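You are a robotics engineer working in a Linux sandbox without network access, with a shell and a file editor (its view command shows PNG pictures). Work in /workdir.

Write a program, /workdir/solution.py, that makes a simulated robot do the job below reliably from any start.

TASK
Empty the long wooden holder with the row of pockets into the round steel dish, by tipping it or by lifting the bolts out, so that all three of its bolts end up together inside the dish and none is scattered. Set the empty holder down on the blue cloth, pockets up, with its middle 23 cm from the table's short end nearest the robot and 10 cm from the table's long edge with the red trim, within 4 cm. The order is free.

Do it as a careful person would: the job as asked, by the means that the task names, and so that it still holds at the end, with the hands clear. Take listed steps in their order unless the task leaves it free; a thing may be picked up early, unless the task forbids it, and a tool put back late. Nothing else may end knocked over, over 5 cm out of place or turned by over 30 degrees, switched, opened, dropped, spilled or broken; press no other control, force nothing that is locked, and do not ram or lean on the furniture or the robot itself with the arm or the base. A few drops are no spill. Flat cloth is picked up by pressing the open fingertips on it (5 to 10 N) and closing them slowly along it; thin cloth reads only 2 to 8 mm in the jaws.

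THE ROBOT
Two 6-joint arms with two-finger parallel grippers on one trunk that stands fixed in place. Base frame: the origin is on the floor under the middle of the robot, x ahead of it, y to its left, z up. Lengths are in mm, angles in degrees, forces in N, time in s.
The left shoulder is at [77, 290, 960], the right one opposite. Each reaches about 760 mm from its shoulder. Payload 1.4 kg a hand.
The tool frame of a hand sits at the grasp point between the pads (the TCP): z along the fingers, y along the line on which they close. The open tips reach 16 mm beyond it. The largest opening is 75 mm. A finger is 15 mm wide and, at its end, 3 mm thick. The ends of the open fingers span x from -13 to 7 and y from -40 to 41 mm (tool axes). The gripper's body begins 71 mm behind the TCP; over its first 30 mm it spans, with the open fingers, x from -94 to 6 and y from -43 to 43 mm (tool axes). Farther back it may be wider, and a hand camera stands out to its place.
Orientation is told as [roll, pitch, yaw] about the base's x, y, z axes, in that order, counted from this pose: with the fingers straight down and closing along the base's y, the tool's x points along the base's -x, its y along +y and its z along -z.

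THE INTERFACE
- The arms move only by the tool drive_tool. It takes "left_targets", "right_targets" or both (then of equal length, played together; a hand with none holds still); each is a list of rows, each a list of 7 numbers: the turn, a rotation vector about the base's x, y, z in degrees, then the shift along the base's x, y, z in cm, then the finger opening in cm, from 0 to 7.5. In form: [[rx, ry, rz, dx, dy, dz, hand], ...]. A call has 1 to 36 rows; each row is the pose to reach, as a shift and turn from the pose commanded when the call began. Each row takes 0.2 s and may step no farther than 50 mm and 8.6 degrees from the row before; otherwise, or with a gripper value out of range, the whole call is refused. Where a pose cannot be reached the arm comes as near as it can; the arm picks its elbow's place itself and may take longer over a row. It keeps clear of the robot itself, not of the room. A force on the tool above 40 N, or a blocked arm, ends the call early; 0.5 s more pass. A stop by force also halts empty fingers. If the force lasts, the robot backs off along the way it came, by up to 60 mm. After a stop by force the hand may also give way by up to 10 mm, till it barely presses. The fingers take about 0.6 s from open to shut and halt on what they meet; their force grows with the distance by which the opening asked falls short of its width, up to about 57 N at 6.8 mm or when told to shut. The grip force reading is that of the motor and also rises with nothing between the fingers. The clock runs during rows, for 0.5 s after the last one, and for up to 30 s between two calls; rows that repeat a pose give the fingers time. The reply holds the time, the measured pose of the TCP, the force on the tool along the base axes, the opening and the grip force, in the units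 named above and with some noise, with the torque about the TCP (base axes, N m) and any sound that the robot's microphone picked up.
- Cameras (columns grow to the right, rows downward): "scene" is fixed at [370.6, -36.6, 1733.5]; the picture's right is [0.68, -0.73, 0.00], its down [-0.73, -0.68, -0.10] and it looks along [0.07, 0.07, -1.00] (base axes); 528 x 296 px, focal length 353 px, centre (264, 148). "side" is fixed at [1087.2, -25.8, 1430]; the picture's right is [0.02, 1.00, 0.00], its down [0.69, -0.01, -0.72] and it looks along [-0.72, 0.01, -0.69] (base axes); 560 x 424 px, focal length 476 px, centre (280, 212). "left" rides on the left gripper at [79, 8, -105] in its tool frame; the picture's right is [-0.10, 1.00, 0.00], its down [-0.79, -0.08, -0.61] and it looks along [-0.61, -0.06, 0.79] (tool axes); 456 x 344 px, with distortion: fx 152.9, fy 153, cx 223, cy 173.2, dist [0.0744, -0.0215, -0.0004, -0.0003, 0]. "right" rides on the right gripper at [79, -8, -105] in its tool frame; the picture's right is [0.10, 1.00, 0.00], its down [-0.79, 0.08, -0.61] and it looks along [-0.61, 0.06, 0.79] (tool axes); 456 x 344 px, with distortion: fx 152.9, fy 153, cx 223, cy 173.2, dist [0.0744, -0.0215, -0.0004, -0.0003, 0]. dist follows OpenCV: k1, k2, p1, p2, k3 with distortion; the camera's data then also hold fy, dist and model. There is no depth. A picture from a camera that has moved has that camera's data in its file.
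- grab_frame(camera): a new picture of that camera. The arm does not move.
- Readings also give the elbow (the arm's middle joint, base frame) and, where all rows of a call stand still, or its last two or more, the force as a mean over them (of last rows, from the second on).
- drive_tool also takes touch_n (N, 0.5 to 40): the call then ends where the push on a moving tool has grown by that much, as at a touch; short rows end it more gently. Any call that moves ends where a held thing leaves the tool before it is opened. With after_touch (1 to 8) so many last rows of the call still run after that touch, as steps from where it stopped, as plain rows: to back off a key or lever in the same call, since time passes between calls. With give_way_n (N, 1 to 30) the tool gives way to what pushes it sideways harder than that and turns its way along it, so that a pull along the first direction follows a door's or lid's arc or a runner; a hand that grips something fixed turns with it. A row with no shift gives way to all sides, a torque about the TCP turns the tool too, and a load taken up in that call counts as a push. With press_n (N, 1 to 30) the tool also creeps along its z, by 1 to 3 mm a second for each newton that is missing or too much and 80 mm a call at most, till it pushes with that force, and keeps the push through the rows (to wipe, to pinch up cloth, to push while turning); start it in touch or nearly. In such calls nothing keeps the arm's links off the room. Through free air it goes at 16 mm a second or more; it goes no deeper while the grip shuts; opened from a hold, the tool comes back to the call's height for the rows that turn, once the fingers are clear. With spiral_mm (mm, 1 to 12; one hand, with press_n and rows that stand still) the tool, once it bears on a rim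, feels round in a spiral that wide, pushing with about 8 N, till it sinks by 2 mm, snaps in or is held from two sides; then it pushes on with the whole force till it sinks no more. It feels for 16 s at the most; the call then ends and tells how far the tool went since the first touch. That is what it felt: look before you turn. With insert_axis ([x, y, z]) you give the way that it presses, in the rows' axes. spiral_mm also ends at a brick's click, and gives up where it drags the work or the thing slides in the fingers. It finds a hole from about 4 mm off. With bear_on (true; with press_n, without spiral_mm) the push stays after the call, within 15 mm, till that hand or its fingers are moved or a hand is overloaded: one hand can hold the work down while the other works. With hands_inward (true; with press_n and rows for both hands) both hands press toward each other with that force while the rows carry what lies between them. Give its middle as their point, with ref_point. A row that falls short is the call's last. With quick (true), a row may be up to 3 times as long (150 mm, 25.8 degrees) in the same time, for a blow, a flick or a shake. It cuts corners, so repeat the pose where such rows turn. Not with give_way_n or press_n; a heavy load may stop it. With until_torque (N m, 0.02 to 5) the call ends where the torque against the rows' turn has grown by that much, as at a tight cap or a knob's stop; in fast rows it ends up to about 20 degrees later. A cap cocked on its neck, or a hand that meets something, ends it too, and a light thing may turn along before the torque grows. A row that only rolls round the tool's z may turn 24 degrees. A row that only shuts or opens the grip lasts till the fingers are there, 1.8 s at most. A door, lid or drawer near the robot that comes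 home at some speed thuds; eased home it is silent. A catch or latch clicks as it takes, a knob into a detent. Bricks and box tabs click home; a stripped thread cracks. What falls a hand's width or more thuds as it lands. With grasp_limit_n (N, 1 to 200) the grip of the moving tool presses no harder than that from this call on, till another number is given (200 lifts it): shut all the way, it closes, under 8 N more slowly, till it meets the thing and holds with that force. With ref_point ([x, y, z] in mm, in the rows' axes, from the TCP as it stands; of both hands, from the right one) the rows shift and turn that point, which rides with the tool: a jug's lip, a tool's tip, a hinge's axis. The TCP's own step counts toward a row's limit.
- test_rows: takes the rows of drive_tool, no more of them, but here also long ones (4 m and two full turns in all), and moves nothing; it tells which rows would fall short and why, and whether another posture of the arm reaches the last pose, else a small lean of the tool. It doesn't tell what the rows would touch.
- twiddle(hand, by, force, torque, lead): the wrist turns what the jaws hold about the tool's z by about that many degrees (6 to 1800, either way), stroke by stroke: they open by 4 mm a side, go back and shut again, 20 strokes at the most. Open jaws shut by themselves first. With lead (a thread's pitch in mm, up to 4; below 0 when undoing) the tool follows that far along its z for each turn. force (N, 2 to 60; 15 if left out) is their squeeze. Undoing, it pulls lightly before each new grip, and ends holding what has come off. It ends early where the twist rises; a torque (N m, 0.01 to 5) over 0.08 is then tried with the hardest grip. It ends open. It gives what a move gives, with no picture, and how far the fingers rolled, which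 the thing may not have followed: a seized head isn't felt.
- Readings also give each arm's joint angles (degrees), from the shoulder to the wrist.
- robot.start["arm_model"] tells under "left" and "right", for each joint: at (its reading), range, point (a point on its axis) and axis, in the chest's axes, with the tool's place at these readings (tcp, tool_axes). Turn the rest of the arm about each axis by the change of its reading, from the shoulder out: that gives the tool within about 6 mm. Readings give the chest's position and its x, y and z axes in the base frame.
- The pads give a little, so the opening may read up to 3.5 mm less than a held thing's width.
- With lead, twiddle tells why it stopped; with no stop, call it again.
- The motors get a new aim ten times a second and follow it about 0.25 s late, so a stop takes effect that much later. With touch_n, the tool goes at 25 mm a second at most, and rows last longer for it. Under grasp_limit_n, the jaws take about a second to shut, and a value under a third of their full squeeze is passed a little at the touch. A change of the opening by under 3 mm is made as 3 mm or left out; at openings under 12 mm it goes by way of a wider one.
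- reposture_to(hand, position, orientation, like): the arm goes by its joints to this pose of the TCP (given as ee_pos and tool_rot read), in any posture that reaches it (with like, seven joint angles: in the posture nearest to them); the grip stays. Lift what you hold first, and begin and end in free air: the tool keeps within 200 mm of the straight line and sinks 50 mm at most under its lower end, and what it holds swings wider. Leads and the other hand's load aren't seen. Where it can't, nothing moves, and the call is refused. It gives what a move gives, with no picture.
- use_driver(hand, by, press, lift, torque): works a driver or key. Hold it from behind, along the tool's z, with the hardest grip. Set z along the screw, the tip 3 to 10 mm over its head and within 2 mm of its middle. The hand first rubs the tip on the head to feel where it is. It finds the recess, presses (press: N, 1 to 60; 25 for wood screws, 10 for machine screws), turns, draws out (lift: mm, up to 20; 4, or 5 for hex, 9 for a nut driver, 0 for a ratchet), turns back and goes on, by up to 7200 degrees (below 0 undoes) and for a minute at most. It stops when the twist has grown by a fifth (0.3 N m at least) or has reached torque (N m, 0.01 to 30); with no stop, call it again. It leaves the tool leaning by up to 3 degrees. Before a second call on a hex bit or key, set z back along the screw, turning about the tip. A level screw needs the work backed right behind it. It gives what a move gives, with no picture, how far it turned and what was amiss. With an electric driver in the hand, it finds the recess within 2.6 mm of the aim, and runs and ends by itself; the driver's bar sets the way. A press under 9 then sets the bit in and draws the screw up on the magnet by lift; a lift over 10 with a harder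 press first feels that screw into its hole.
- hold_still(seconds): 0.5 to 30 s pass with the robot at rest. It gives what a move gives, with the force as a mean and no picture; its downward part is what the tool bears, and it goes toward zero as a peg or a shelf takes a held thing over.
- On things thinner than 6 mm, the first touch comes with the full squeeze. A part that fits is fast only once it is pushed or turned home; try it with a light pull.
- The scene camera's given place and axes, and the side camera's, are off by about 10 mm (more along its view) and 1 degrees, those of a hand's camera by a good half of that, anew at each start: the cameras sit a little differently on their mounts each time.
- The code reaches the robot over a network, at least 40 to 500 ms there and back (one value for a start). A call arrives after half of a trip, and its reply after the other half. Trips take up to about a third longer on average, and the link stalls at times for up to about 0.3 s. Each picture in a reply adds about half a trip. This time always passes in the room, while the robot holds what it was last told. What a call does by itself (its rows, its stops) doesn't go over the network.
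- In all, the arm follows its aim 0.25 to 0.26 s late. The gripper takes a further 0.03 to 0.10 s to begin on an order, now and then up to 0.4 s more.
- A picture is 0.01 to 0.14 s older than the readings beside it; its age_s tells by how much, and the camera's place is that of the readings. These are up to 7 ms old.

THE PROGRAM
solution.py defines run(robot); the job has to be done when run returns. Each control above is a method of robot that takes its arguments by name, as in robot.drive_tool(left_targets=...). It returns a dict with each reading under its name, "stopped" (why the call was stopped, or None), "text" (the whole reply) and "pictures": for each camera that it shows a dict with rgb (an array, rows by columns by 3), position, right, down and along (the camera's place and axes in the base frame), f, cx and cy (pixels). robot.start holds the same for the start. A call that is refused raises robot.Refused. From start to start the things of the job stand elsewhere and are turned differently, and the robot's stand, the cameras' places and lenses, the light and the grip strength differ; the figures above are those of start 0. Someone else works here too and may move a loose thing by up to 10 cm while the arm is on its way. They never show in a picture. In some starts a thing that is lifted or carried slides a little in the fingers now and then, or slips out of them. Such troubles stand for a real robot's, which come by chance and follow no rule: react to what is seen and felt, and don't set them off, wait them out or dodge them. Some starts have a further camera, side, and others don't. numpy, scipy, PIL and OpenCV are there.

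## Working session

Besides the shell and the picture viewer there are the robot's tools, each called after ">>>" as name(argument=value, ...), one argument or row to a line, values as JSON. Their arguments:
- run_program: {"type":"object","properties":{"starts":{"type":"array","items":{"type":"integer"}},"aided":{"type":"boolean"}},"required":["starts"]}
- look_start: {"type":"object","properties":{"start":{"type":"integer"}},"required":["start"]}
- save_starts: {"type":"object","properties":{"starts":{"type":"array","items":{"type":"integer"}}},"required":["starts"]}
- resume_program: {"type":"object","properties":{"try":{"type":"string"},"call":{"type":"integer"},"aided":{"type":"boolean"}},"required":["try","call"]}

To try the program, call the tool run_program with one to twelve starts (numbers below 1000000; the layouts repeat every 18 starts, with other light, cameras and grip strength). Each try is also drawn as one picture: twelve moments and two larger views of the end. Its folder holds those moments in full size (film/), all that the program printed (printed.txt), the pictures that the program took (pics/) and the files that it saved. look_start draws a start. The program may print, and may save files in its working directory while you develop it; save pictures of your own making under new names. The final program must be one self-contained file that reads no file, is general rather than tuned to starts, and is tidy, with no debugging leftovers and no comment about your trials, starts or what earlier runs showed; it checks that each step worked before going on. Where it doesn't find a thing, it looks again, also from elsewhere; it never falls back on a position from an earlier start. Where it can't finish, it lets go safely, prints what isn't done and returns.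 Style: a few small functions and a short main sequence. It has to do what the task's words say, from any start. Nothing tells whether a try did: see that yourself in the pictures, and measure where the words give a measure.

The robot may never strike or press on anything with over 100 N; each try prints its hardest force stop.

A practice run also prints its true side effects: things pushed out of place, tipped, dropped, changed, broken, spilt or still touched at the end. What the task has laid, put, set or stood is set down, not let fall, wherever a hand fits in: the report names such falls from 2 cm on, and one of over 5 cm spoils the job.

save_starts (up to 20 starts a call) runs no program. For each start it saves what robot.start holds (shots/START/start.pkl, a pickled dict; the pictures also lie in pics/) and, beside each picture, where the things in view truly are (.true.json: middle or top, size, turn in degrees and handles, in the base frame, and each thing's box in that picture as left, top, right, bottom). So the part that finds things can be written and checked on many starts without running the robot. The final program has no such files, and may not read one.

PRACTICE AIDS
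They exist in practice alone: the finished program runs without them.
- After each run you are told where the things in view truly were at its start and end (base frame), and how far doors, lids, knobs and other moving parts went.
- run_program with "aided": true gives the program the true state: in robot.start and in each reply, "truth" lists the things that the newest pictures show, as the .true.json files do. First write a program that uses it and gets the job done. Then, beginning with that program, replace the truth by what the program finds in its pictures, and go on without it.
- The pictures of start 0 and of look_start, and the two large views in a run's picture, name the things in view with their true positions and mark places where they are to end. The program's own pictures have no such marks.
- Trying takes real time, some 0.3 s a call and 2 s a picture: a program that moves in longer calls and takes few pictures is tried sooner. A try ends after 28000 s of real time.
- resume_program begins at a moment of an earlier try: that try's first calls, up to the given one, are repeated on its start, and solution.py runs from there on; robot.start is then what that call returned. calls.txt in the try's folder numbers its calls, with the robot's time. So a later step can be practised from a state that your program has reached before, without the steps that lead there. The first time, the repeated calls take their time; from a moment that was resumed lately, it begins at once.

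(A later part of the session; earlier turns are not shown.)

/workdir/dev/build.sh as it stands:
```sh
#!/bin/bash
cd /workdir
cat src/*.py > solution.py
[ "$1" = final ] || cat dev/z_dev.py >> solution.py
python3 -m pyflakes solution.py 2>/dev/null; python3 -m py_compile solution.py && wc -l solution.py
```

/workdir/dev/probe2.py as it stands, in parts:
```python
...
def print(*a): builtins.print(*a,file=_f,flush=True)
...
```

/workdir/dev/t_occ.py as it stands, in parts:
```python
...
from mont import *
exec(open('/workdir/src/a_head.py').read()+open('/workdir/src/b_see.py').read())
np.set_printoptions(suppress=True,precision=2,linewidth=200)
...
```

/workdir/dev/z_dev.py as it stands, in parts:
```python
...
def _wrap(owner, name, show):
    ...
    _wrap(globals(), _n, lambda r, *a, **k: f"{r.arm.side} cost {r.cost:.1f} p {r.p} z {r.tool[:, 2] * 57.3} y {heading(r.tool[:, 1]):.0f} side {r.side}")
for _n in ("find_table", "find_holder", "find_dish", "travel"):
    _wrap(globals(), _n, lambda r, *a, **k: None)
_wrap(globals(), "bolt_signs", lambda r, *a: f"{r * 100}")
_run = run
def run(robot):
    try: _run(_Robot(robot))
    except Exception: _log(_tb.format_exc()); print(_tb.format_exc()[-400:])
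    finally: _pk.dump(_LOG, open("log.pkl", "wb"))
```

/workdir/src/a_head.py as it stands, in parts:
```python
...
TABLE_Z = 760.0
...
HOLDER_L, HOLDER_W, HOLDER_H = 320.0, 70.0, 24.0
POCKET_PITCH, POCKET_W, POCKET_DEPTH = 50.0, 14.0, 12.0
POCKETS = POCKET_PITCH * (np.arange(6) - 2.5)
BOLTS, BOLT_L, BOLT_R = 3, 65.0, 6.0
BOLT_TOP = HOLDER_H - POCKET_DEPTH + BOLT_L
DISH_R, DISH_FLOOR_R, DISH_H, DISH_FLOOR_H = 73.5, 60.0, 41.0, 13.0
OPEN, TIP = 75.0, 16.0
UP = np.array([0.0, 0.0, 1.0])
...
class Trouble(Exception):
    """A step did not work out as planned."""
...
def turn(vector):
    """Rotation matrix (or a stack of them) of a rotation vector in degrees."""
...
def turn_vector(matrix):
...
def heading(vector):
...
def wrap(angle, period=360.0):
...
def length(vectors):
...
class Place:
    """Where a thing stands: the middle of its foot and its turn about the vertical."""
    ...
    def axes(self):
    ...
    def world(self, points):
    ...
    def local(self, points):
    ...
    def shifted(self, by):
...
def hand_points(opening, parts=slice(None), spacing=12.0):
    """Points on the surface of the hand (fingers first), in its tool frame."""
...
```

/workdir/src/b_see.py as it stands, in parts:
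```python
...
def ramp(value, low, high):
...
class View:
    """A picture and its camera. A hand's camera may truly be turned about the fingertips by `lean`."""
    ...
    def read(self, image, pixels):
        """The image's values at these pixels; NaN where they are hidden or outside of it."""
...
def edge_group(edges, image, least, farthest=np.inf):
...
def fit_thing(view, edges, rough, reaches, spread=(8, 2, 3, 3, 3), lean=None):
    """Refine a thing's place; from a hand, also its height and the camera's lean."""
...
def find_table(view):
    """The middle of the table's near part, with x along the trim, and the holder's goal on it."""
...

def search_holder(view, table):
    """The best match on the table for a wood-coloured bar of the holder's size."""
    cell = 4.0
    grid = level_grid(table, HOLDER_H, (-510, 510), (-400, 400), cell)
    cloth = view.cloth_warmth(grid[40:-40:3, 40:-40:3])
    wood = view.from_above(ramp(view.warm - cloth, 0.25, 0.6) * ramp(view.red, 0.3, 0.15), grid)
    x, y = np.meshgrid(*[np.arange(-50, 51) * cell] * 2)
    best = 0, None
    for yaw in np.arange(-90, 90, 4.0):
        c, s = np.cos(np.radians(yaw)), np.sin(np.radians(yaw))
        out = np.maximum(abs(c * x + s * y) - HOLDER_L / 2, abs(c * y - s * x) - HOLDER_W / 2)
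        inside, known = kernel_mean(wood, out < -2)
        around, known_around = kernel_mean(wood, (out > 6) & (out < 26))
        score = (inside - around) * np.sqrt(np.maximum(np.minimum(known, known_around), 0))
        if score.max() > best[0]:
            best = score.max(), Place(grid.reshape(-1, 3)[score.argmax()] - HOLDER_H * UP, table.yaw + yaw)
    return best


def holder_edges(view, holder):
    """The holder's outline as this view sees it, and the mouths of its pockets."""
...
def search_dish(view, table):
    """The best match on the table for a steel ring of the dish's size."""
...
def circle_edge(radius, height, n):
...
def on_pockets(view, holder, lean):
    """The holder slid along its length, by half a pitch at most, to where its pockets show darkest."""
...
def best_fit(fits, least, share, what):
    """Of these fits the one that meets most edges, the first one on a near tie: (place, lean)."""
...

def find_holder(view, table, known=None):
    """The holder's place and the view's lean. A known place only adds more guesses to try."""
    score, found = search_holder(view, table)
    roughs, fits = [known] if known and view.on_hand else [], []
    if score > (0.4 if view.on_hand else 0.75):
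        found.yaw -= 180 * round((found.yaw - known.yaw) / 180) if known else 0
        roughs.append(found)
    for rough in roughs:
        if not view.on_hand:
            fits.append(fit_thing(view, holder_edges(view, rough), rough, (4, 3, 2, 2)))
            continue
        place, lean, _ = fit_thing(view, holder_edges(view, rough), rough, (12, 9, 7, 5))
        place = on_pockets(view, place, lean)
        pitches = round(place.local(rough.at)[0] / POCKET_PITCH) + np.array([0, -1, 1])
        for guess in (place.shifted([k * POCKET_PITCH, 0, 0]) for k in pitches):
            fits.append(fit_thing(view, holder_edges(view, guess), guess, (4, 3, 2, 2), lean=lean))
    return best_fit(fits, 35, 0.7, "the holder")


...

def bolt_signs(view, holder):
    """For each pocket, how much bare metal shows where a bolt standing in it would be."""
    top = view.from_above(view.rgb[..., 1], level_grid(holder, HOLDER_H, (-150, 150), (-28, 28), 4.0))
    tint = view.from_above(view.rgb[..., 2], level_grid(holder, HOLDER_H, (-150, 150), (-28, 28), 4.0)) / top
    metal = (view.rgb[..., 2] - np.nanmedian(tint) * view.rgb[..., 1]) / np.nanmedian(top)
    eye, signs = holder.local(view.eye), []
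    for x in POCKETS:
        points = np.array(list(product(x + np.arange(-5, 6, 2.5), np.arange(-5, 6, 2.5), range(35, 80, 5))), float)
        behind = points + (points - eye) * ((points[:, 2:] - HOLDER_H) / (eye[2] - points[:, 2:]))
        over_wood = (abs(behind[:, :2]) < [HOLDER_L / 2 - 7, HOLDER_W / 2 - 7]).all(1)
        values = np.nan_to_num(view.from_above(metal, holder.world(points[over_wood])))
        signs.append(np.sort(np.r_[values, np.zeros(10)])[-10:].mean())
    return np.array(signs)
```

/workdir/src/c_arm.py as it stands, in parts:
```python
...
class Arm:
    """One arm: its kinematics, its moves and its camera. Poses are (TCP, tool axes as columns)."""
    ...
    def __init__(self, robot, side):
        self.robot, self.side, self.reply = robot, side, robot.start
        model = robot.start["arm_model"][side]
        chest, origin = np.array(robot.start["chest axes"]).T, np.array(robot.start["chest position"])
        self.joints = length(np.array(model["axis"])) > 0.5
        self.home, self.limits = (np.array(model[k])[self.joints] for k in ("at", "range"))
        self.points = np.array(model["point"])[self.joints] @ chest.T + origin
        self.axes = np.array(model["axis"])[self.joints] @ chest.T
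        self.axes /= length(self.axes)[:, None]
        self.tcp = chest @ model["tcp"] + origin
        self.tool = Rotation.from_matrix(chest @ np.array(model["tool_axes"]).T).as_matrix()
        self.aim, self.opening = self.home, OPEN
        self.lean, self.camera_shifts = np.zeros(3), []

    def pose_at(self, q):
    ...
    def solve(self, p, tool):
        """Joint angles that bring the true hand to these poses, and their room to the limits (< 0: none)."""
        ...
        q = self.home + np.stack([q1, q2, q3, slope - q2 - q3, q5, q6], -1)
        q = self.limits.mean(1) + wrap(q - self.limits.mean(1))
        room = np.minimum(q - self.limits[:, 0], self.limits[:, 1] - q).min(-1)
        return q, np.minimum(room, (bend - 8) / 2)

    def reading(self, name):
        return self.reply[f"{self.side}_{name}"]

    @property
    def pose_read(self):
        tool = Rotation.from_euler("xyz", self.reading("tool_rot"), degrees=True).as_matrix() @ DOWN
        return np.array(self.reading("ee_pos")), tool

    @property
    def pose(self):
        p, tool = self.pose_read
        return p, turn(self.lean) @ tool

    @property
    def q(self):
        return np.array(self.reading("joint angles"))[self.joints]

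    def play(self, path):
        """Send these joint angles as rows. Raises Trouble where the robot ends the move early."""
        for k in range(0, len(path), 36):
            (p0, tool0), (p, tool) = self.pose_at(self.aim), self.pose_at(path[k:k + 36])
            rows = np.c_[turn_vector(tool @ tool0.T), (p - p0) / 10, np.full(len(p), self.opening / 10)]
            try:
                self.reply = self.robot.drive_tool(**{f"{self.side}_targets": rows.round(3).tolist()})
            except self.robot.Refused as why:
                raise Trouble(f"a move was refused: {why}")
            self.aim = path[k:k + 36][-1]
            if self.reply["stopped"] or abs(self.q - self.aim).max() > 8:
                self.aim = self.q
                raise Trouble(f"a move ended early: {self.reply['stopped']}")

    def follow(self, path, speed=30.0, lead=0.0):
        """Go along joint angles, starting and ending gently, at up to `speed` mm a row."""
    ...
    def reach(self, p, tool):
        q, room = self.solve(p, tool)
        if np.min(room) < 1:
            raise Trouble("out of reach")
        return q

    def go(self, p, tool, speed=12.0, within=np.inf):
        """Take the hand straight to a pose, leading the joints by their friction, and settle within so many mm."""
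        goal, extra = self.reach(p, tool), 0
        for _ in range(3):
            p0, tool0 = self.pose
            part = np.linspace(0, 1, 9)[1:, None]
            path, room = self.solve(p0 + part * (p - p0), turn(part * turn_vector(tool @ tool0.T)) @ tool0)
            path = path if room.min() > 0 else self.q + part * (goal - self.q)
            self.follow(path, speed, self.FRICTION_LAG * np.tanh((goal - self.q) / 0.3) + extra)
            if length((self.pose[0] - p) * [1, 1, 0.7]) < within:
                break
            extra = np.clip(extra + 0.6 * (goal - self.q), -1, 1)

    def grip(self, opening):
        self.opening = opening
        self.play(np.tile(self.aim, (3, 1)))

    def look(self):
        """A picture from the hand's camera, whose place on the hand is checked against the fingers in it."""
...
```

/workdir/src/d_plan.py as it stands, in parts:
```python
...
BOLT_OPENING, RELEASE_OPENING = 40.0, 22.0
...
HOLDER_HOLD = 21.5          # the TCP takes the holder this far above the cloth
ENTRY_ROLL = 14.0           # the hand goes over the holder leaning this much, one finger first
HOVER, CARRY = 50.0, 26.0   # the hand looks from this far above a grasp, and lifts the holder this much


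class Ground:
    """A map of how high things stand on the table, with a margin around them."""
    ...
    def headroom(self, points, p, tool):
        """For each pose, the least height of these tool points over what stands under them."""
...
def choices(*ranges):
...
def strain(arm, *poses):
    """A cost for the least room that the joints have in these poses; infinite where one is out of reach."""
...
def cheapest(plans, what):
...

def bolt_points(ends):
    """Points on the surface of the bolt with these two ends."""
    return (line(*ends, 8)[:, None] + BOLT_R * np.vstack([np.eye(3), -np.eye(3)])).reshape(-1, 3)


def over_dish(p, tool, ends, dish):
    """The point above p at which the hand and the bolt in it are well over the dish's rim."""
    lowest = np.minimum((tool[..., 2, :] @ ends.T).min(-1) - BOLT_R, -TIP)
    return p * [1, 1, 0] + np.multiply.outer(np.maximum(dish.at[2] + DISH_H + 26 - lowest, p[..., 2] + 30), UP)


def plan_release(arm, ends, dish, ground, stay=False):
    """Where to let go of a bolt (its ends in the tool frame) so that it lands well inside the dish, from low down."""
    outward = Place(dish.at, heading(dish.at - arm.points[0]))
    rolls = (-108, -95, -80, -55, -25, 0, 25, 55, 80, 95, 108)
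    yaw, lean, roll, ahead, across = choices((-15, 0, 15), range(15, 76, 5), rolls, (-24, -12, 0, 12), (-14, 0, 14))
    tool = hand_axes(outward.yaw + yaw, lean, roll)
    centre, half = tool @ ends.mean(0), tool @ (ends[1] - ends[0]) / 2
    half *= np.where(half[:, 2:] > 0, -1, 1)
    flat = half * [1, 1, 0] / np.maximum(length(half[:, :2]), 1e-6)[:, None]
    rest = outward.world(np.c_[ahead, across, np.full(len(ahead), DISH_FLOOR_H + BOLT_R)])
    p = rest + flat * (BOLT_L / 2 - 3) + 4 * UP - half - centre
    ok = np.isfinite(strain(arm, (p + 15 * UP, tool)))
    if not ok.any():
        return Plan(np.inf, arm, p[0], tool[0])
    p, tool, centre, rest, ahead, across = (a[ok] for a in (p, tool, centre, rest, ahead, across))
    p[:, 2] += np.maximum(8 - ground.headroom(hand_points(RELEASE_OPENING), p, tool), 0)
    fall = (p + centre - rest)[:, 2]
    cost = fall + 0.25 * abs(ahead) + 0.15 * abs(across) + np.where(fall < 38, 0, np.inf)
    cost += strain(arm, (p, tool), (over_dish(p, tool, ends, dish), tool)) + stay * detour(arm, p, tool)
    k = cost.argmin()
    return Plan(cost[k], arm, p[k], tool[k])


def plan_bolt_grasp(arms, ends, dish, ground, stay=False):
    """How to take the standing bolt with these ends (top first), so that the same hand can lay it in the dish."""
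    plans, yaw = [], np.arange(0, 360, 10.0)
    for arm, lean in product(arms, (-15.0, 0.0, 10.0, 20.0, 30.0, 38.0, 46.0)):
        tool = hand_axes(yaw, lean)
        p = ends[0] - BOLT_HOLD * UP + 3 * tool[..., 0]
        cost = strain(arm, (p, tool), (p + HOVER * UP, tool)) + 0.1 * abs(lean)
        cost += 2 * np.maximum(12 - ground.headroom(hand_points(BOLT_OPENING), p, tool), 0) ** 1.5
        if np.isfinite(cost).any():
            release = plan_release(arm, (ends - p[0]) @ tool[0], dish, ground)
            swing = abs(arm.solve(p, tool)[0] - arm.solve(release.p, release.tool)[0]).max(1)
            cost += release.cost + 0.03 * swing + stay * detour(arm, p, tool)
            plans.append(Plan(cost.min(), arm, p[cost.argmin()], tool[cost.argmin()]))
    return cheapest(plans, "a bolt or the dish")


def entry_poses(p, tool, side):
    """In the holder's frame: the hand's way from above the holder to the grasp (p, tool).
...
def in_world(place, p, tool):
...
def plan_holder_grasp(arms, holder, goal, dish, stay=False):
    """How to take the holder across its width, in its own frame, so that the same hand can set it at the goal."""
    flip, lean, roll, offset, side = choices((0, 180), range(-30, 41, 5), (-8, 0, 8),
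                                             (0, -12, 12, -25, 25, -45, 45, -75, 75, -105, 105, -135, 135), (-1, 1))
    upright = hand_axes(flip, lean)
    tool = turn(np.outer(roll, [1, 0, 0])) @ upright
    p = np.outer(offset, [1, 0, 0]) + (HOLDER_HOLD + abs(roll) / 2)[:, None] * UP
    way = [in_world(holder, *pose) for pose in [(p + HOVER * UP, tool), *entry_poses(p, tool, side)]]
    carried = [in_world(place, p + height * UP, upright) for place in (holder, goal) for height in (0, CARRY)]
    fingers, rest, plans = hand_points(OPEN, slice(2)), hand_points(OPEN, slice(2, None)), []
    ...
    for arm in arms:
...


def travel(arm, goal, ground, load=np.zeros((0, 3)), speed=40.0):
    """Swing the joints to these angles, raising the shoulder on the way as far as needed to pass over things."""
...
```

View /workdir/dev/z.png

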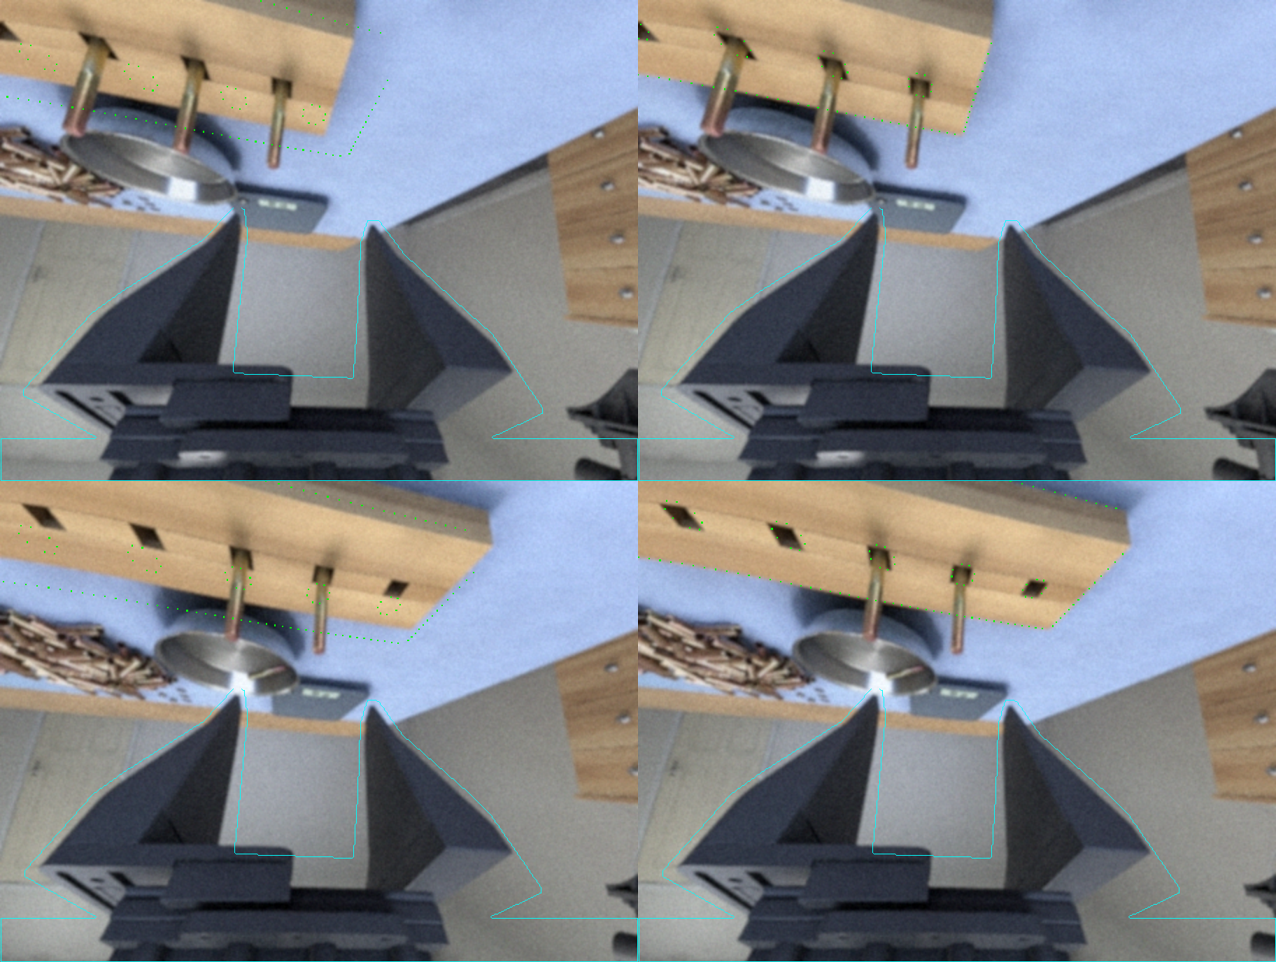

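```bash
cd /workdir; python3 - <<'E'
p='src/b_see.py';s=open(p).read()
s=s.replace('''def search_holder(view, table):
    """The best match on the table for a wood-coloured bar of the holder's size."""''','''def search_holder(view, table, yaws):
    """The best match on the table for a wood-coloured bar of the holder's size, turned to one of these headings."""''')
s=s.replace("    for yaw in np.arange(-90, 90, 4.0):\n        c, s = np.cos(np.radians(yaw)), np.sin(np.radians(yaw))","    for yaw in yaws:\n        c, s = np.cos(np.radians(yaw - table.yaw)), np.sin(np.radians(yaw - table.yaw))")
s=s.replace("HOLDER_H * UP, table.yaw + yaw)","HOLDER_H * UP, yaw)").replace("    best = 0, None\n","    best = -np.inf, None\n")
a=s.index('def find_holder');b=s.index('def bolt_signs')
s=s[:a]+'''def find_holder(view, table, yaw):
    """The holder's place in a view of the whole table, with x towards the end nearer to this heading."""
    score, rough = search_holder(view, table, yaw + np.arange(-90, 90, 4.0))
    fits = [fit_thing(view, holder_edges(view, rough), rough, (4, 3, 2, 2))] if score > 0.75 else []
    return best_fit(fits, 35, 0.7, "the holder")[0]


def find_dish(view, table):
    """The dish's place in a view of the whole table."""
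    score, place = search_dish(view, table)
    if score < 0.7:
        raise Trouble("the dish is not in sight")
    return place


def measure_holder(view, table, believed):
    """The holder's place in a close view from a hand, and that view's lean."""
    yaws, fits = believed.yaw + np.arange(-24, 25, 4.0), []
    for rough in [believed] + [search_holder(view, table.shifted(rise * UP), yaws)[1] for rise in (0, -9, 9)]:
        place, lean, _ = fit_thing(view, holder_edges(view, rough), rough, (16, 12, 9, 7, 5))
        place = on_pockets(view, place, lean)
        for k in round(place.local(rough.at)[0] / POCKET_PITCH) + np.array([0, -1, 1]):
            guess = place.shifted([k * POCKET_PITCH, 0, 0])
            fits.append(fit_thing(view, holder_edges(view, guess), guess, (4, 3, 2, 2), lean=lean))
    return best_fit(fits, 35, 0.62, "the holder")


def measure_dish(view, table, believed):
    """The dish's place in a close view from a hand, and that view's lean."""
    roughs = []
    for rise in np.outer((0, 9, -9, 18), UP):
        roughs += [believed.shifted(rise), search_dish(view, table.shifted(rise))[1]]
    rim = [edge_group([circle_edge(DISH_R, DISH_H, 72)], view.warm, 0.04)]
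    fits = [fit_thing(view, rim, rough, (12, 9, 7, 5, 4, 3, 2, 2), (6, 0.01, 2, 2, 0.01)) for rough in roughs]
    return best_fit(fits, 25, 0.65, "the dish")


'''+s[b:]
open(p,'w').write(s)

p='src/c_arm.py';s=open(p).read()
s=s.replace("if np.min(room) < 1:","if np.min(room) < -2:").replace("np.clip(extra + 0.6 * (goal - self.q), -1, 1)","np.clip(extra + 0.7 * (goal - self.q), -2.5, 2.5)")
open(p,'w').write(s)

p='src/d_plan.py';s=open(p).read()
s=s.replace('''HOVER, CARRY = 50.0, 26.0   # the hand looks from this far above a grasp, and lifts the holder this much
''','''CARRY = 20.0                # the holder is carried this high
CLEARANCE = 45.0            # the hand passes this far over things that its own camera has not measured
''')
s=s.replace('''def bolt_points(ends):''','''def before(p, tool, extra=0.0):
    """The pose above and behind a grasp from which the hand looks at it."""
    return p + (25 + extra) * UP - (35 + extra) * tool[..., 2], tool


def bolt_points(ends):''')
s=s.replace("DISH_H + 26 - lowest","DISH_H + CLEARANCE - lowest")
s=s.replace('''    rolls = (-108, -95, -80, -55, -25, 0, 25, 55, 80, 95, 108)
    yaw, lean, roll, ahead, across = choices((-15, 0, 15), range(15, 76, 5), rolls, (-24, -12, 0, 12), (-14, 0, 14))''','''    yaw, lean, roll, ahead, across = choices((-15, 0, 15), range(25, 76, 5), (-108, -95, -80, -65, 65, 80, 95, 108),
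                                             (-24, -12, 0, 12), (-14, 0, 14))''')
s=s.replace("(-15.0, 0.0, 10.0, 20.0, 30.0, 38.0, 46.0)","(0.0, 10.0, 20.0, 30.0, 38.0, 46.0)")
s=s.replace("strain(arm, (p, tool), (p + HOVER * UP, tool)) + 0.1 * abs(lean)","strain(arm, (p, tool), (p + 35 * UP, tool), before(p, tool)) + 0.3 * lean")
s=s.replace("[(p + HOVER * UP, tool), *entry","[before(p, tool), *entry")
a=s.index('def travel')
s=s[:a]+'''def travel(arm, goal, ground, load=np.zeros((0, 3))):
    """Swing the joints to these angles, raising the shoulder on the way as far as needed to pass over things."""
    points, start = np.vstack([hand_points(arm.opening), load]), arm.aim
    part = np.linspace(0, 1, 41)[:, None]
    hump = np.minimum(np.minimum(part, 1 - part) / 0.15, 1) * [0, -1, 0, 0, 0, 0]
    part = ramp(part, 0.08, 0.92)
    level = arm.pose_at(start + part * (goal - start))[0][:, :2]
    for rise in range(0, 40, 2):
        path = start + part * (goal - start) + rise * hump
        room = ground.headroom(points, *arm.pose_at(path))
        needed = np.minimum(*(room[end] - 5 + 0.6 * length(level - level[end]) for end in (0, -1)))
        if (room > np.minimum(needed, CLEARANCE - 5)).all():
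            return arm.follow(path[1:], 40, arm.FRICTION_LAG * np.tanh(path[-1] - path[-5]) * part[1:])
    raise Trouble("there is no free way for the arm")


'''
open(p,'w').write(s)
E
cat > src/e_job.py <<'E'
# ---------------------------------------------------------------- the job

BOLT_WIDTHS, HOLDER_WIDTHS = (3.0, 15.0), (63.0, 73.0)      # what the opening reads with these in the fingers
NEAR_ENOUGH = 20.0                                          # the holder counts as at its goal within this


class Job:
    """What is known of the things on the table, in the frame in which the hands find them."""

    def __init__(self, robot):
        self.robot, self.arms = robot, [Arm(robot, side) for side in ("left", "right")]
        self.table = self.holder = self.dish = self.camera = None
        self.seen = {}          # the places in the last overview
        self.offsets = {}       # for each camera, by how much the hands find things elsewhere than it does
        self.full, self.empty = [], []
        self.delivered = 0
        self.held = None        # the arm that has a bolt, and that bolt's ends in its tool frame

    def bolt(self, pocket):
        return self.holder.world([[pocket, 0, BOLT_TOP], [pocket, 0, BOLT_TOP - BOLT_L]])

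    def ground(self, but=None):
        if self.holder is None:
            return Ground(floor=100)
        return Ground(self.dish, [self.bolt(pocket)[0] for pocket in self.full if pocket != but])

    def travel(self, arm, q):
        travel(arm, q, self.ground(), *[bolt_points(self.held[1])] if self.held else [])

    def park(self):
        for arm in self.arms:
            if not arm.parked:
                self.travel(arm, arm.PARKED)

    def overviews(self):
        """Pictures of the table: from the fixed cameras with the arms out of the way, then from each hand."""
        self.park()
        for camera in ("scene", "scene", "side"):
            if camera in self.robot.start["pictures"]:
                yield camera, View(self.robot.grab_frame(camera=camera)["pictures"][camera])
        for arm in self.arms:
            self.travel(arm, arm.home)
            view = arm.look()
            self.park()
            yield arm.side, view

    def survey(self):
        """Find the goal, the holder and the dish in one picture, and the pockets that still hold a bolt."""
        for camera, view in self.overviews():
            try:
                table, goal = find_table(view)
                holder, dish = find_holder(view, table, (self.holder or table).yaw), find_dish(view, table)
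            except Trouble:
                continue
            self.camera, self.table, self.seen = camera, table, {"goal": goal, "holder": holder, "dish": dish}
            self.holder, self.dish = self.as_hands_find("holder"), self.as_hands_find("dish")
            likely = POCKETS[np.argsort(-bolt_signs(view, holder))]
            self.full = [x for x in likely if x not in self.empty][:BOLTS - self.delivered - bool(self.held)]
            return
        raise Trouble("the table's corner, the holder and the dish are not all in sight")

    def as_hands_find(self, name):
        offsets = self.offsets.get(self.camera, [np.zeros(3)])
        return Place(self.seen[name].at + np.median(offsets, 0) * [1, 1, 0], self.seen[name].yaw)

    def measure(self, arm, name):
        """Find the holder or the dish with this hand's camera. Returns how far it is from where it was believed."""
        believed = getattr(self, name)
        place, arm.lean = {"holder": measure_holder, "dish": measure_dish}[name](arm.look(), self.table, believed)
        setattr(self, name, place)
        if length(place.at - self.seen[name].at) < 45:
            self.offsets.setdefault(self.camera, []).append(place.at - self.seen[name].at)
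        return max(length(place.at - believed.at), 2 * abs(place.yaw - believed.yaw))

    def home_in(self, name, plan_for, look_from):
        """Bring a hand over a thing, and follow it till the hand's camera finds it where it is expected."""
        plan, extra = plan_for(self.arms, False), 0
        for _ in range(6):
            self.travel(plan.arm, plan.arm.reach(*look_from(plan, extra)))
            try:
                moved = self.measure(plan.arm, name)
            except Trouble:
                extra = (extra + 30) % 90
                continue
            last, plan = plan, plan_for([plan.arm], True)
            if moved < 12 and length(turn_vector(plan.tool @ last.tool.T)) < 16:
                return plan
        raise Trouble(f"the hand's camera does not find the {name}")


def take_bolt(job):
    """Lift the outermost bolt out of its pocket."""
    pocket = max(job.full, key=abs)

    def plan_for(arms, stay):
        return plan_bolt_grasp(arms, job.bolt(pocket), job.dish, job.ground(but=pocket), stay)

    plan = job.home_in("holder", plan_for, lambda plan, extra: before(plan.p, plan.tool, extra))
    arm, grasp = plan.arm, job.holder.local(plan.p)
    arm.opening = BOLT_OPENING
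    arm.go(plan.p + 35 * UP, plan.tool)
    arm.go(plan.p, plan.tool)
    if job.measure(arm, "holder") > 14:
        raise Trouble("the holder has moved")
    arm.go(job.holder.world(grasp), plan.tool, within=3)
    arm.grip(0)
    job.full.remove(pocket)
    job.empty.append(pocket)
    if not arm.holds(BOLT_WIDTHS):
        raise Trouble("no bolt came between the fingers")
    p, tool = arm.pose
    job.held = arm, (job.bolt(pocket) - p) @ tool * [1, 0, 1]
    arm.go(p + 35 * UP, tool, speed=6)


def lay_in_dish(job):
    """Lower the held bolt into the dish, let go of it there and draw the hand back."""
    arm, ends = job.held

    def plan_for(_, stay):
        return cheapest([plan_release(arm, ends, job.dish, job.ground(), stay)], "the dish")

    def above(plan, extra=0):
        return over_dish(plan.p, plan.tool, ends, job.dish) + extra * (UP - plan.tool[:, 2]), plan.tool

    plan = job.home_in("dish", plan_for, above)
    arm.go(above(plan)[0] - 15 * UP, plan.tool)
    arm.go(plan.p, plan.tool, speed=8)
    if job.measure(arm, "dish") > 18:
        raise Trouble("the dish has moved")
    if not arm.holds(BOLT_WIDTHS):
        raise Trouble("the bolt has slipped out of the fingers")
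    arm.grip(RELEASE_OPENING)
    job.delivered, job.held = job.delivered + 1, None
    arm.go(plan.p + 12 * UP - 12 * plan.tool[:, 2], plan.tool, speed=6)
    arm.go(*above(plan))
    arm.opening = OPEN


def move_holder(job):
    """Take the holder across its width, carry it low over the cloth and set it down at the goal."""
    def goal():
        place = job.as_hands_find("goal")
        return Place(place.at + (job.holder.at[2] - TABLE_Z) * UP, job.holder.yaw + wrap(place.yaw - job.holder.yaw, 180))

    def plan_for(arms, stay):
        return plan_holder_grasp(arms, job.holder, goal(), job.dish, stay)

    plan = job.home_in("holder", plan_for, lambda plan, extra: in_world(job.holder, *before(plan.p, plan.tool, extra)))
    arm, (above, *inwards) = plan.arm, entry_poses(plan.p, plan.tool, plan.side)
    arm.go(*in_world(job.holder, *above))
    if job.measure(arm, "holder") > 12:
        raise Trouble("the holder has moved")
    for pose in inwards:
        arm.go(*in_world(job.holder, *pose), speed=6, within=3)
    arm.grip(HOLDER_W - 11)
    if not arm.holds(HOLDER_WIDTHS):
        raise Trouble("the holder did not come between the fingers")
    job.measure(arm, "holder")
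    p, tool = job.holder.local(arm.pose[0]), job.holder.axes.T @ arm.pose[1]
    arm.go(*in_world(job.holder, p + CARRY * UP, tool), speed=5, within=6)
    arm.go(*in_world(goal(), p + CARRY * UP, tool), speed=10, within=6, loaded=True)
    arm.go(*in_world(goal(), p - 12 * UP, tool), speed=4, loaded=True)
    arm.grip(OPEN)
    arm.go(*in_world(goal(), p + 45 * UP, tool), speed=8)


def recover(job):
    """After a trouble: keep a bolt that is still held, set the holder down if it is held, and open the hands."""
    if job.held and not job.held[0].holds(BOLT_WIDTHS):
        job.held = None
    for arm in job.arms:
        if not arm.parked and not job.held:
            if arm.holds(HOLDER_WIDTHS):
                p, tool = arm.pose
                arm.go(p + (job.holder.at[2] + HOLDER_HOLD - p[2]) * UP, tool, speed=4)
            arm.grip(BOLT_OPENING if arm.opening < 50 else OPEN)


def run(robot):
    job = Job(robot)
    for _ in range(9):
        try:
            job.survey()
            if job.full and not job.held:
                take_bolt(job)
            if job.held:
                lay_in_dish(job)
            elif length((job.seen["holder"].at - job.seen["goal"].at)[:2]) > NEAR_ENOUGH:
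                move_holder(job)
            else:
                print("done")
                return
        except Trouble as trouble:
            print(trouble)
            recover(job)
    print("not done")
E
python3 - <<'E'
p='/workdir/src/c_arm.py';s=open(p).read()
s=s.replace('''    def play(self, path):''','''    @property
    def parked(self):
        return abs(self.aim - self.PARKED).max() < 2

    def holds(self, widths):
        return widths[0] < self.reading("width") < widths[1] and self.reading("grip_force") > 8

    def play(self, path):''')
a=s.index('    def go(self');b=s.index('    def grip(')
s=s[:a]+'''    def go(self, p, tool, speed=12.0, within=np.inf, loaded=False):
        """Take the hand straight to a pose, leading the joints by their friction, and settle within so many mm.

        When loaded, the joints keep the extra lead that the last move needed.
        """
        goal, self.sag = self.reach(p, tool), self.sag * loaded
        for last_try in (False, False, True):
            p0, tool0 = self.pose
            part = np.linspace(0, 1, 9)[1:, None]
            path, room = self.solve(p0 + part * (p - p0), turn(part * turn_vector(tool @ tool0.T)) @ tool0)
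            path = path if room.min() > 0 else self.q + part * (goal - self.q)
            self.follow(path, speed, self.FRICTION_LAG * np.tanh((goal - self.q) / 0.3) + self.sag)
            if last_try or length((self.pose[0] - p) * [1, 1, 0.7]) < within:
                return
            self.sag = np.clip(self.sag + 0.7 * (goal - self.q), -2.5, 2.5)

'''+s[b:]
s=s.replace("self.aim, self.opening = self.home, OPEN","self.aim, self.sag, self.opening = self.home, np.zeros(6), OPEN")
open(p,'w').write(s)
p='/workdir/dev/z_dev.py';s=open(p).read()
s=s.replace('("find_table", "find_holder", "find_dish", "travel")','("find_table", "find_holder", "find_dish")')
s=s.replace('_run = run','''_wrap(globals(), "travel", lambda r, arm, q, *a: f"miss {arm.pose_read[0] - arm.pose_at(q)[0]}" if not arm.parked else None)
_wrap(globals(), "lay_in_dish", lambda r, *a: "ok")
_PLAY = []
_wrap(Arm, "play", lambda r, arm, path: _PLAY.append((arm.side, path, arm.q, arm.opening)))
_run = run''').replace('finally: _pk.dump(_LOG, open("log.pkl", "wb"))','finally: _pk.dump(_LOG, open("log.pkl", "wb")); _pk.dump(_PLAY, open("play.pkl", "wb"))')
open(p,'w').write(s)
E
dev/build.sh; python3 dev/t_plan.py | cut -c1-130
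```

```text
1046 solution.py
0 l c25 a-0 y-96 z813 mid34 | r c27 a-0 y-36 z813 mid34 | H r c0 [ 0.  0. 22.] z[  0.   0. -57.] side-1 q[  58.   61.   90. -100.]
1 l c25 a-0 y-86 z813 mid34 | r c25 a-0 y-16 z813 mid34 | H r c0 [ 0.  0. 22.] z[  0.   0. -57.] side-1 q[56. 62. 90. 82.] 2.3 0.1
2 l c27 a-0 y152 z812 mid34 | r c25 a-0 y12 z813 mid34 | H r c0 [ 0.  0. 22.] z[  0.   0. -57.] side-1 q[ 62.  59.  90. -54.] 2.0 
3 r c31 a20 y26 z814 mid34 | r c33 a30 y26 z813 mid33 | H r c27 [-25.   0.  22.] z[ 33.   0. -47.] side-1 q[ 39.  50. 120.  55.] 0
4 l c24 a-0 y-1 z813 mid34 | l c25 a-0 y-61 z813 mid34 | H r c0 [ 0.  0. 22.] z[  0.   0. -57.] side-1 q[ 61.  60.  90. -50.] 2.0 
5 l c31 a20 y65 z814 mid34 | l c34 a38 y-5 z811 mid33 | H l c28 [-25.   0.  22.] z[ 33.   0. -47.] side-1 q[ 46.  31.  80. -14.] 1
6 l c28 a-0 y-96 z813 mid34 | l c35 a30 y-26 z816 mid36 | H l c9 [ 0.  0. 22.] z[ 33.   0. -47.] side-1 q[ 71.  18.  82. -11.] 0.9
7 l c24 a-0 y-95 z813 mid34 | r c33 a30 y35 z813 mid33 | H l c9 [ 0.  0. 22.] z[ 33.   0. -47.] side-1 q[ 71.  18.  83. -11.] 1.2 
8 r c28 a10 y4 z814 mid34 | r c32 a20 y54 z814 mid34 | H r c8 [ 0.  0. 22.] z[ 28.   0. -49.] side-1 q[ 48.  47. 114.  52.] 0.9 0.
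9 r c33 a30 y95 z813 mid33 | r c31 a20 y95 z814 mid34 | H l c8 [ 0.  0. 22.] z[ 28.   0. -49.] side-1 q[ 46.  43.  70. -38.] 1.1 0
10 r c27 a-0 y-7 z813 mid34 | r c31 a20 y23 z814 mid34 | H r c5 [ 0.  0. 22.] z[ 19.   0. -54.] side-1 q[ 46.  56. 107.  56.] 1.7 
11 l c25 a-0 y-67 z813 mid34 | l c33 a30 y-7 z813 mid33 | H l c8 [ 0.  0. 22.] z[ 28.   0. -49.] side-1 q[ 54.  36.  74. -29.] 1.4
12 l c25 a-0 y-101 z813 mid34 | r c31 a20 y39 z814 mid34 | H l c5 [ 0.  0. 22.] z[ 19.   0. -54.] side-1 q[61. 40. 88. -5.] 2.0 0.
13 r c35 a30 y95 z815 mid36 | r c34 a38 y25 z811 mid33 | H l c61 [-105.    0.   22.] z[ 33.   0. -47.] side-1 q[ 56.  26.  83. -10
14 l c24 a-0 y-95 z813 mid34 | l c29 a-0 y-95 z813 mid34 | H l c5 [ 0.  0. 22.] z[ 19.   0. -54.] side-1 q[ 61.  40.  86. -12.] 1.
15 r c31 a20 y27 z814 mid34 | r c33 a30 y27 z813 mid33 | H r c6 [ 0.  0. 22.] z[ 24.  -0. -52.] side-1 q[  46.   56.  114. -105.] 
16 l c25 a-0 y-79 z813 mid34 | r c25 a-0 y-9 z813 mid34 | H r c0 [ 0.  0. 22.] z[  0.   0. -57.] side-1 q[63. 59. 90. 87.] 2.0 0.1
17 l c25 a-0 y-92 z813 mid34 | r c31 a20 y38 z814 mid34 | H l c5 [ 0.  0. 22.] z[ 19.   0. -54.] side-1 q[ 46.  47.  85. -13.] 1.4
```

>>> run_program(
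  starts=[1,13,40,43,44,46],
  aided=true,
)

```text
start 1: the program ran to its end; ended at 181 s after 87 calls; force stops 0; side effects: none; picture: runs/010_start1/film.png
truly, at the start (base frame, mm): cone bolt middle [399.0, 74.0, 804.0], turned -54.0 degrees; steel parts dish middle [625.0, 82.0, 781.0], turned -45.0 degrees; cone bolt middle [428.0, 34.0, 804.0], turned -34.0 degrees; sleeved bolt middle [458.0, -6.0, 804.0], turned -14.0 degrees; pocket block middle [472.0, -27.0, 772.0], turned -54.0 degrees; left end of the cloth top [552.0, -56.0, 760.0], turned -45.0 degrees; digital scale tare button middle [646.0, 195.0, 779.0], slid to -0.0 (shut 0.0, open 2.0); digital scale middle [667.0, 294.0, 769.0], turned -45.0 degrees
truly, at the end (base frame, mm): cone bolt middle [649.0, 114.0, 779.0], turned 52.0 degrees; steel parts dish middle [625.0, 82.0, 781.0], turned -45.0 degrees; cone bolt middle [618.0, 87.0, 779.0], turned -74.0 degrees; sleeved bolt middle [604.0, 40.0, 779.0], turned -116.0 degrees; pocket block middle [474.0, -128.0, 772.0], turned -46.0 degrees; left end of the cloth top [552.0, -56.0, 760.0], turned -45.0 degrees
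truly, parts that move: digital scale tare button slides from 0 (shut) to 2 (open) mm: -0 at the start, -0 to -0 on the way, -0 at the end; black-headed key turns from 0 (shut) to 50 (open) degrees: 0 at the start, 0 to 0 on the way, 0 at the end; steel key turns from 0 (shut) to 50 (open) degrees: -0 at the start, -0 to -0 on the way, -0 at the end
done

start 13: the program ran to its end; ended at 208 s after 99 calls; force stops 0; side effects: none; picture: runs/010_start13/film.png
truly, at the start (base frame, mm): cone bolt middle [544.0, -21.0, 804.0], turned -45.0 degrees; steel parts dish middle [724.0, -17.0, 781.0], turned -45.0 degrees; cone bolt middle [579.0, -56.0, 804.0], turned -25.0 degrees; sleeved bolt middle [614.0, -91.0, 804.0], turned -5.0 degrees; pocket block middle [632.0, -109.0, 772.0], turned -45.0 degrees; left end of the cloth top [516.0, -21.0, 760.0], turned -45.0 degrees
truly, at the end (base frame, mm): cone bolt middle [721.0, 25.0, 779.0], turned -93.0 degrees; steel parts dish middle [724.0, -17.0, 781.0], turned -45.0 degrees; cone bolt middle [700.0, -32.0, 779.0], turned 74.0 degrees; sleeved bolt middle [712.0, -4.0, 779.0], turned -110.0 degrees; pocket block middle [467.0, -101.0, 772.0], turned -46.0 degrees; left end of the cloth top [516.0, -21.0, 760.0], turned -45.0 degrees
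truly, parts that move: digital scale tare button slides from 0 (shut) to 2 (open) mm: -0 at the start, -0 to -0 on the way, -0 at the end; black-headed key turns from 0 (shut) to 50 (open) degrees: 0 at the start, 0 to 0 on the way, 0 at the end; steel key turns from 0 (shut) to 50 (open) degrees: -0 at the start, -0 to -0 on the way, -0 at the end
the dish is not in sight
done

start 40: the program ran to its end; ended at 257 s after 101 calls; force stops 0; side effects: none; picture: runs/010_start40/film.png
truly, at the start (base frame, mm): cone bolt middle [429.0, 99.0, 804.0], turned -89.0 degrees; steel parts dish middle [611.0, -130.0, 781.0], turned -99.0 degrees; cone bolt middle [430.0, 49.0, 804.0], turned -69.0 degrees; sleeved bolt middle [431.0, -1.0, 804.0], turned -49.0 degrees; pocket block middle [432.0, -26.0, 772.0], turned -89.0 degrees; left end of the cloth top [400.0, 20.0, 760.0], turned -90.0 degrees; key bunch middle [287.0, -328.0, 767.0], turned -90.0 degrees; black-headed key middle [341.0, -326.0, 763.0], turned to 0.0 degrees (shut 0.0, open 50.0); steel key middle [323.0, -346.0, 766.0], turned to -0.0 degrees (shut 0.0, open 50.0); expansion sleeve middle [570.0, -295.0, 766.0], turned 18.0 degrees; flat washer middle [317.0, -471.0, 761.0], turned 153.0 degrees; expansion sleeve middle [588.0, -310.0, 788.0], turned -159.0 degrees; expansion sleeve middle [516.0, -396.0, 777.0], turned 146.0 degrees; expansion sleeve middle [405.0, -456.0, 766.0], turned 127.0 degrees; expansion sleeve middle [449.0, -437.0, 766.0], turned 165.0 degrees; expansion sleeve middle [593.0, -288.0, 777.0], turned -65.0 degrees
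truly, at the end (base frame, mm): cone bolt middle [644.0, -96.0, 779.0], turned 47.0 degrees; steel parts dish middle [611.0, -130.0, 781.0], turned -99.0 degrees; cone bolt middle [632.0, -100.0, 779.0], turned -136.0 degrees; sleeved bolt middle [575.0, -139.0, 779.0], turned -156.0 degrees; pocket block middle [296.0, 14.0, 772.0], turned -87.0 degrees; left end of the cloth top [400.0, 20.0, 760.0], turned -90.0 degrees; expansion sleeve middle [268.0, -535.0, 766.0], turned -87.0 degrees; expansion sleeve middle [276.0, -557.0, 766.0], turned 91.0 degrees; flat washer middle [321.0, -536.0, 767.0], turned 174.0 degrees; flat washer middle [317.0, -471.0, 761.0], turned 153.0 degrees; flat washer middle [336.0, -530.0, 771.0], turned -5.0 degrees; flat washer middle [317.0, -527.0, 764.0], turned 120.0 degrees; flat washer middle [337.0, -535.0, 772.0], turned 125.0 degrees; flat washer middle [320.0, -502.0, 761.0], turned -20.0 degrees; flat washer middle [324.0, -521.0, 764.0], turned -40.0 degrees; flat washer middle [351.0, -529.0, 774.0], turned -57.0 degrees
truly, parts that move: black-headed key turns from 0 (shut) to 50 (open) degrees: 0 at the start, 0 to 0 on the way, 0 at the end; steel key turns from 0 (shut) to 50 (open) degrees: -0 at the start, -0 to -0 on the way, -0 at the end; digital scale tare button slides from 0 (shut) to 2 (open) mm: -0 at the start, -0 to -0 on the way, -0 at the end
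the dish is not in sight
the dish is not in sight
the dish is not in sight
done

start 43: the program ran to its end; ended at 187 s after 80 calls; force stops 0; side effects: none; picture: runs/010_start43/film.png
truly, at the start (base frame, mm): cone bolt middle [448.0, 75.0, 804.0], turned -45.0 degrees; steel parts dish middle [713.0, 12.0, 781.0], turned 36.0 degrees; cone bolt middle [484.0, 40.0, 804.0], turned -25.0 degrees; sleeved bolt middle [519.0, 4.0, 804.0], turned -5.0 degrees; pocket block middle [537.0, -13.0, 772.0], turned -45.0 degrees; left end of the cloth top [552.0, -56.0, 760.0], turned -45.0 degrees; digital scale tare button middle [649.0, 191.0, 779.0], slid to -0.0 (shut 0.0, open 2.0)
truly, at the end (base frame, mm): cone bolt middle [699.0, -18.0, 779.0], turned -73.0 degrees; steel parts dish middle [713.0, 12.0, 781.0], turned 36.0 degrees; cone bolt middle [711.0, 19.0, 779.0], turned 49.0 degrees; sleeved bolt middle [708.0, 57.0, 779.0], turned 103.0 degrees; pocket block middle [476.0, -125.0, 772.0], turned -45.0 degrees; left end of the cloth top [552.0, -56.0, 760.0], turned -45.0 degrees
truly, parts that move: digital scale tare button slides from 0 (shut) to 2 (open) mm: -0 at the start, -0 to -0 on the way, -0 at the end; black-headed key turns from 0 (shut) to 50 (open) degrees: 0 at the start, 0 to 0 on the way, 0 at the end; steel key turns from 0 (shut) to 50 (open) degrees: -0 at the start, -0 to -0 on the way, -0 at the end
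done

start 44: the program ran to its end; ended at 325 s after 154 calls; force stops 0; side effects: none; picture: runs/010_start44/film.png
truly, at the start (base frame, mm): cone bolt middle [490.0, -59.0, 804.0], turned -34.0 degrees; steel parts dish middle [719.0, -12.0, 781.0], turned -45.0 degrees; cone bolt middle [531.0, -87.0, 804.0], turned -14.0 degrees; sleeved bolt middle [573.0, -115.0, 804.0], turned 6.0 degrees; pocket block middle [593.0, -129.0, 772.0], turned -34.0 degrees; left end of the cloth top [552.0, -57.0, 760.0], turned -45.0 degrees
truly, at the end (base frame, mm): cone bolt middle [712.0, -18.0, 779.0], turned -71.0 degrees; steel parts dish middle [719.0, -12.0, 781.0], turned -45.0 degrees; cone bolt middle [675.0, 9.0, 779.0], turned -32.0 degrees; sleeved bolt middle [682.0, -4.0, 779.0], turned -30.0 degrees; pocket block middle [476.0, -131.0, 772.0], turned -45.0 degrees; left end of the cloth top [552.0, -57.0, 760.0], turned -45.0 degrees
truly, parts that move: digital scale tare button slides from 0 (shut) to 2 (open) mm: -0 at the start, -0 to -0 on the way, -0 at the end; black-headed key turns from 0 (shut) to 50 (open) degrees: 0 at the start, 0 to 0 on the way, 0 at the end; steel key turns from 0 (shut) to 50 (open) degrees: -0 at the start, -0 to -0 on the way, -0 at the end
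done

start 46: the program ran to its end; ended at 168 s after 82 calls; force stops 0; side effects: none; picture: runs/010_start46/film.png
truly, at the start (base frame, mm): cone bolt middle [448.0, -24.0, 804.0], turned -33.0 degrees; steel parts dish middle [646.0, 61.0, 781.0], turned -45.0 degrees; cone bolt middle [490.0, -51.0, 804.0], turned -13.0 degrees; sleeved bolt middle [532.0, -78.0, 804.0], turned 7.0 degrees; pocket block middle [553.0, -92.0, 772.0], turned -33.0 degrees; left end of the cloth top [552.0, -56.0, 760.0], turned -45.0 degrees
truly, at the end (base frame, mm): cone bolt middle [636.0, 47.0, 779.0], turned -91.0 degrees; steel parts dish middle [646.0, 61.0, 781.0], turned -45.0 degrees; cone bolt middle [632.0, 34.0, 784.0], turned -169.0 degrees; sleeved bolt middle [656.0, 55.0, 785.0], turned 173.0 degrees; pocket block middle [484.0, -128.0, 772.0], turned -44.0 degrees; left end of the cloth top [552.0, -56.0, 760.0], turned -45.0 degrees
truly, parts that move: digital scale tare button slides from 0 (shut) to 2 (open) mm: -0 at the start, -0 to -0 on the way, -0 at the end; black-headed key turns from 0 (shut) to 50 (open) degrees: 0 at the start, 0 to 0 on the way, 0 at the end; steel key turns from 0 (shut) to 50 (open) degrees: -0 at the start, -0 to -0 on the way, -0 at the end
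done
```

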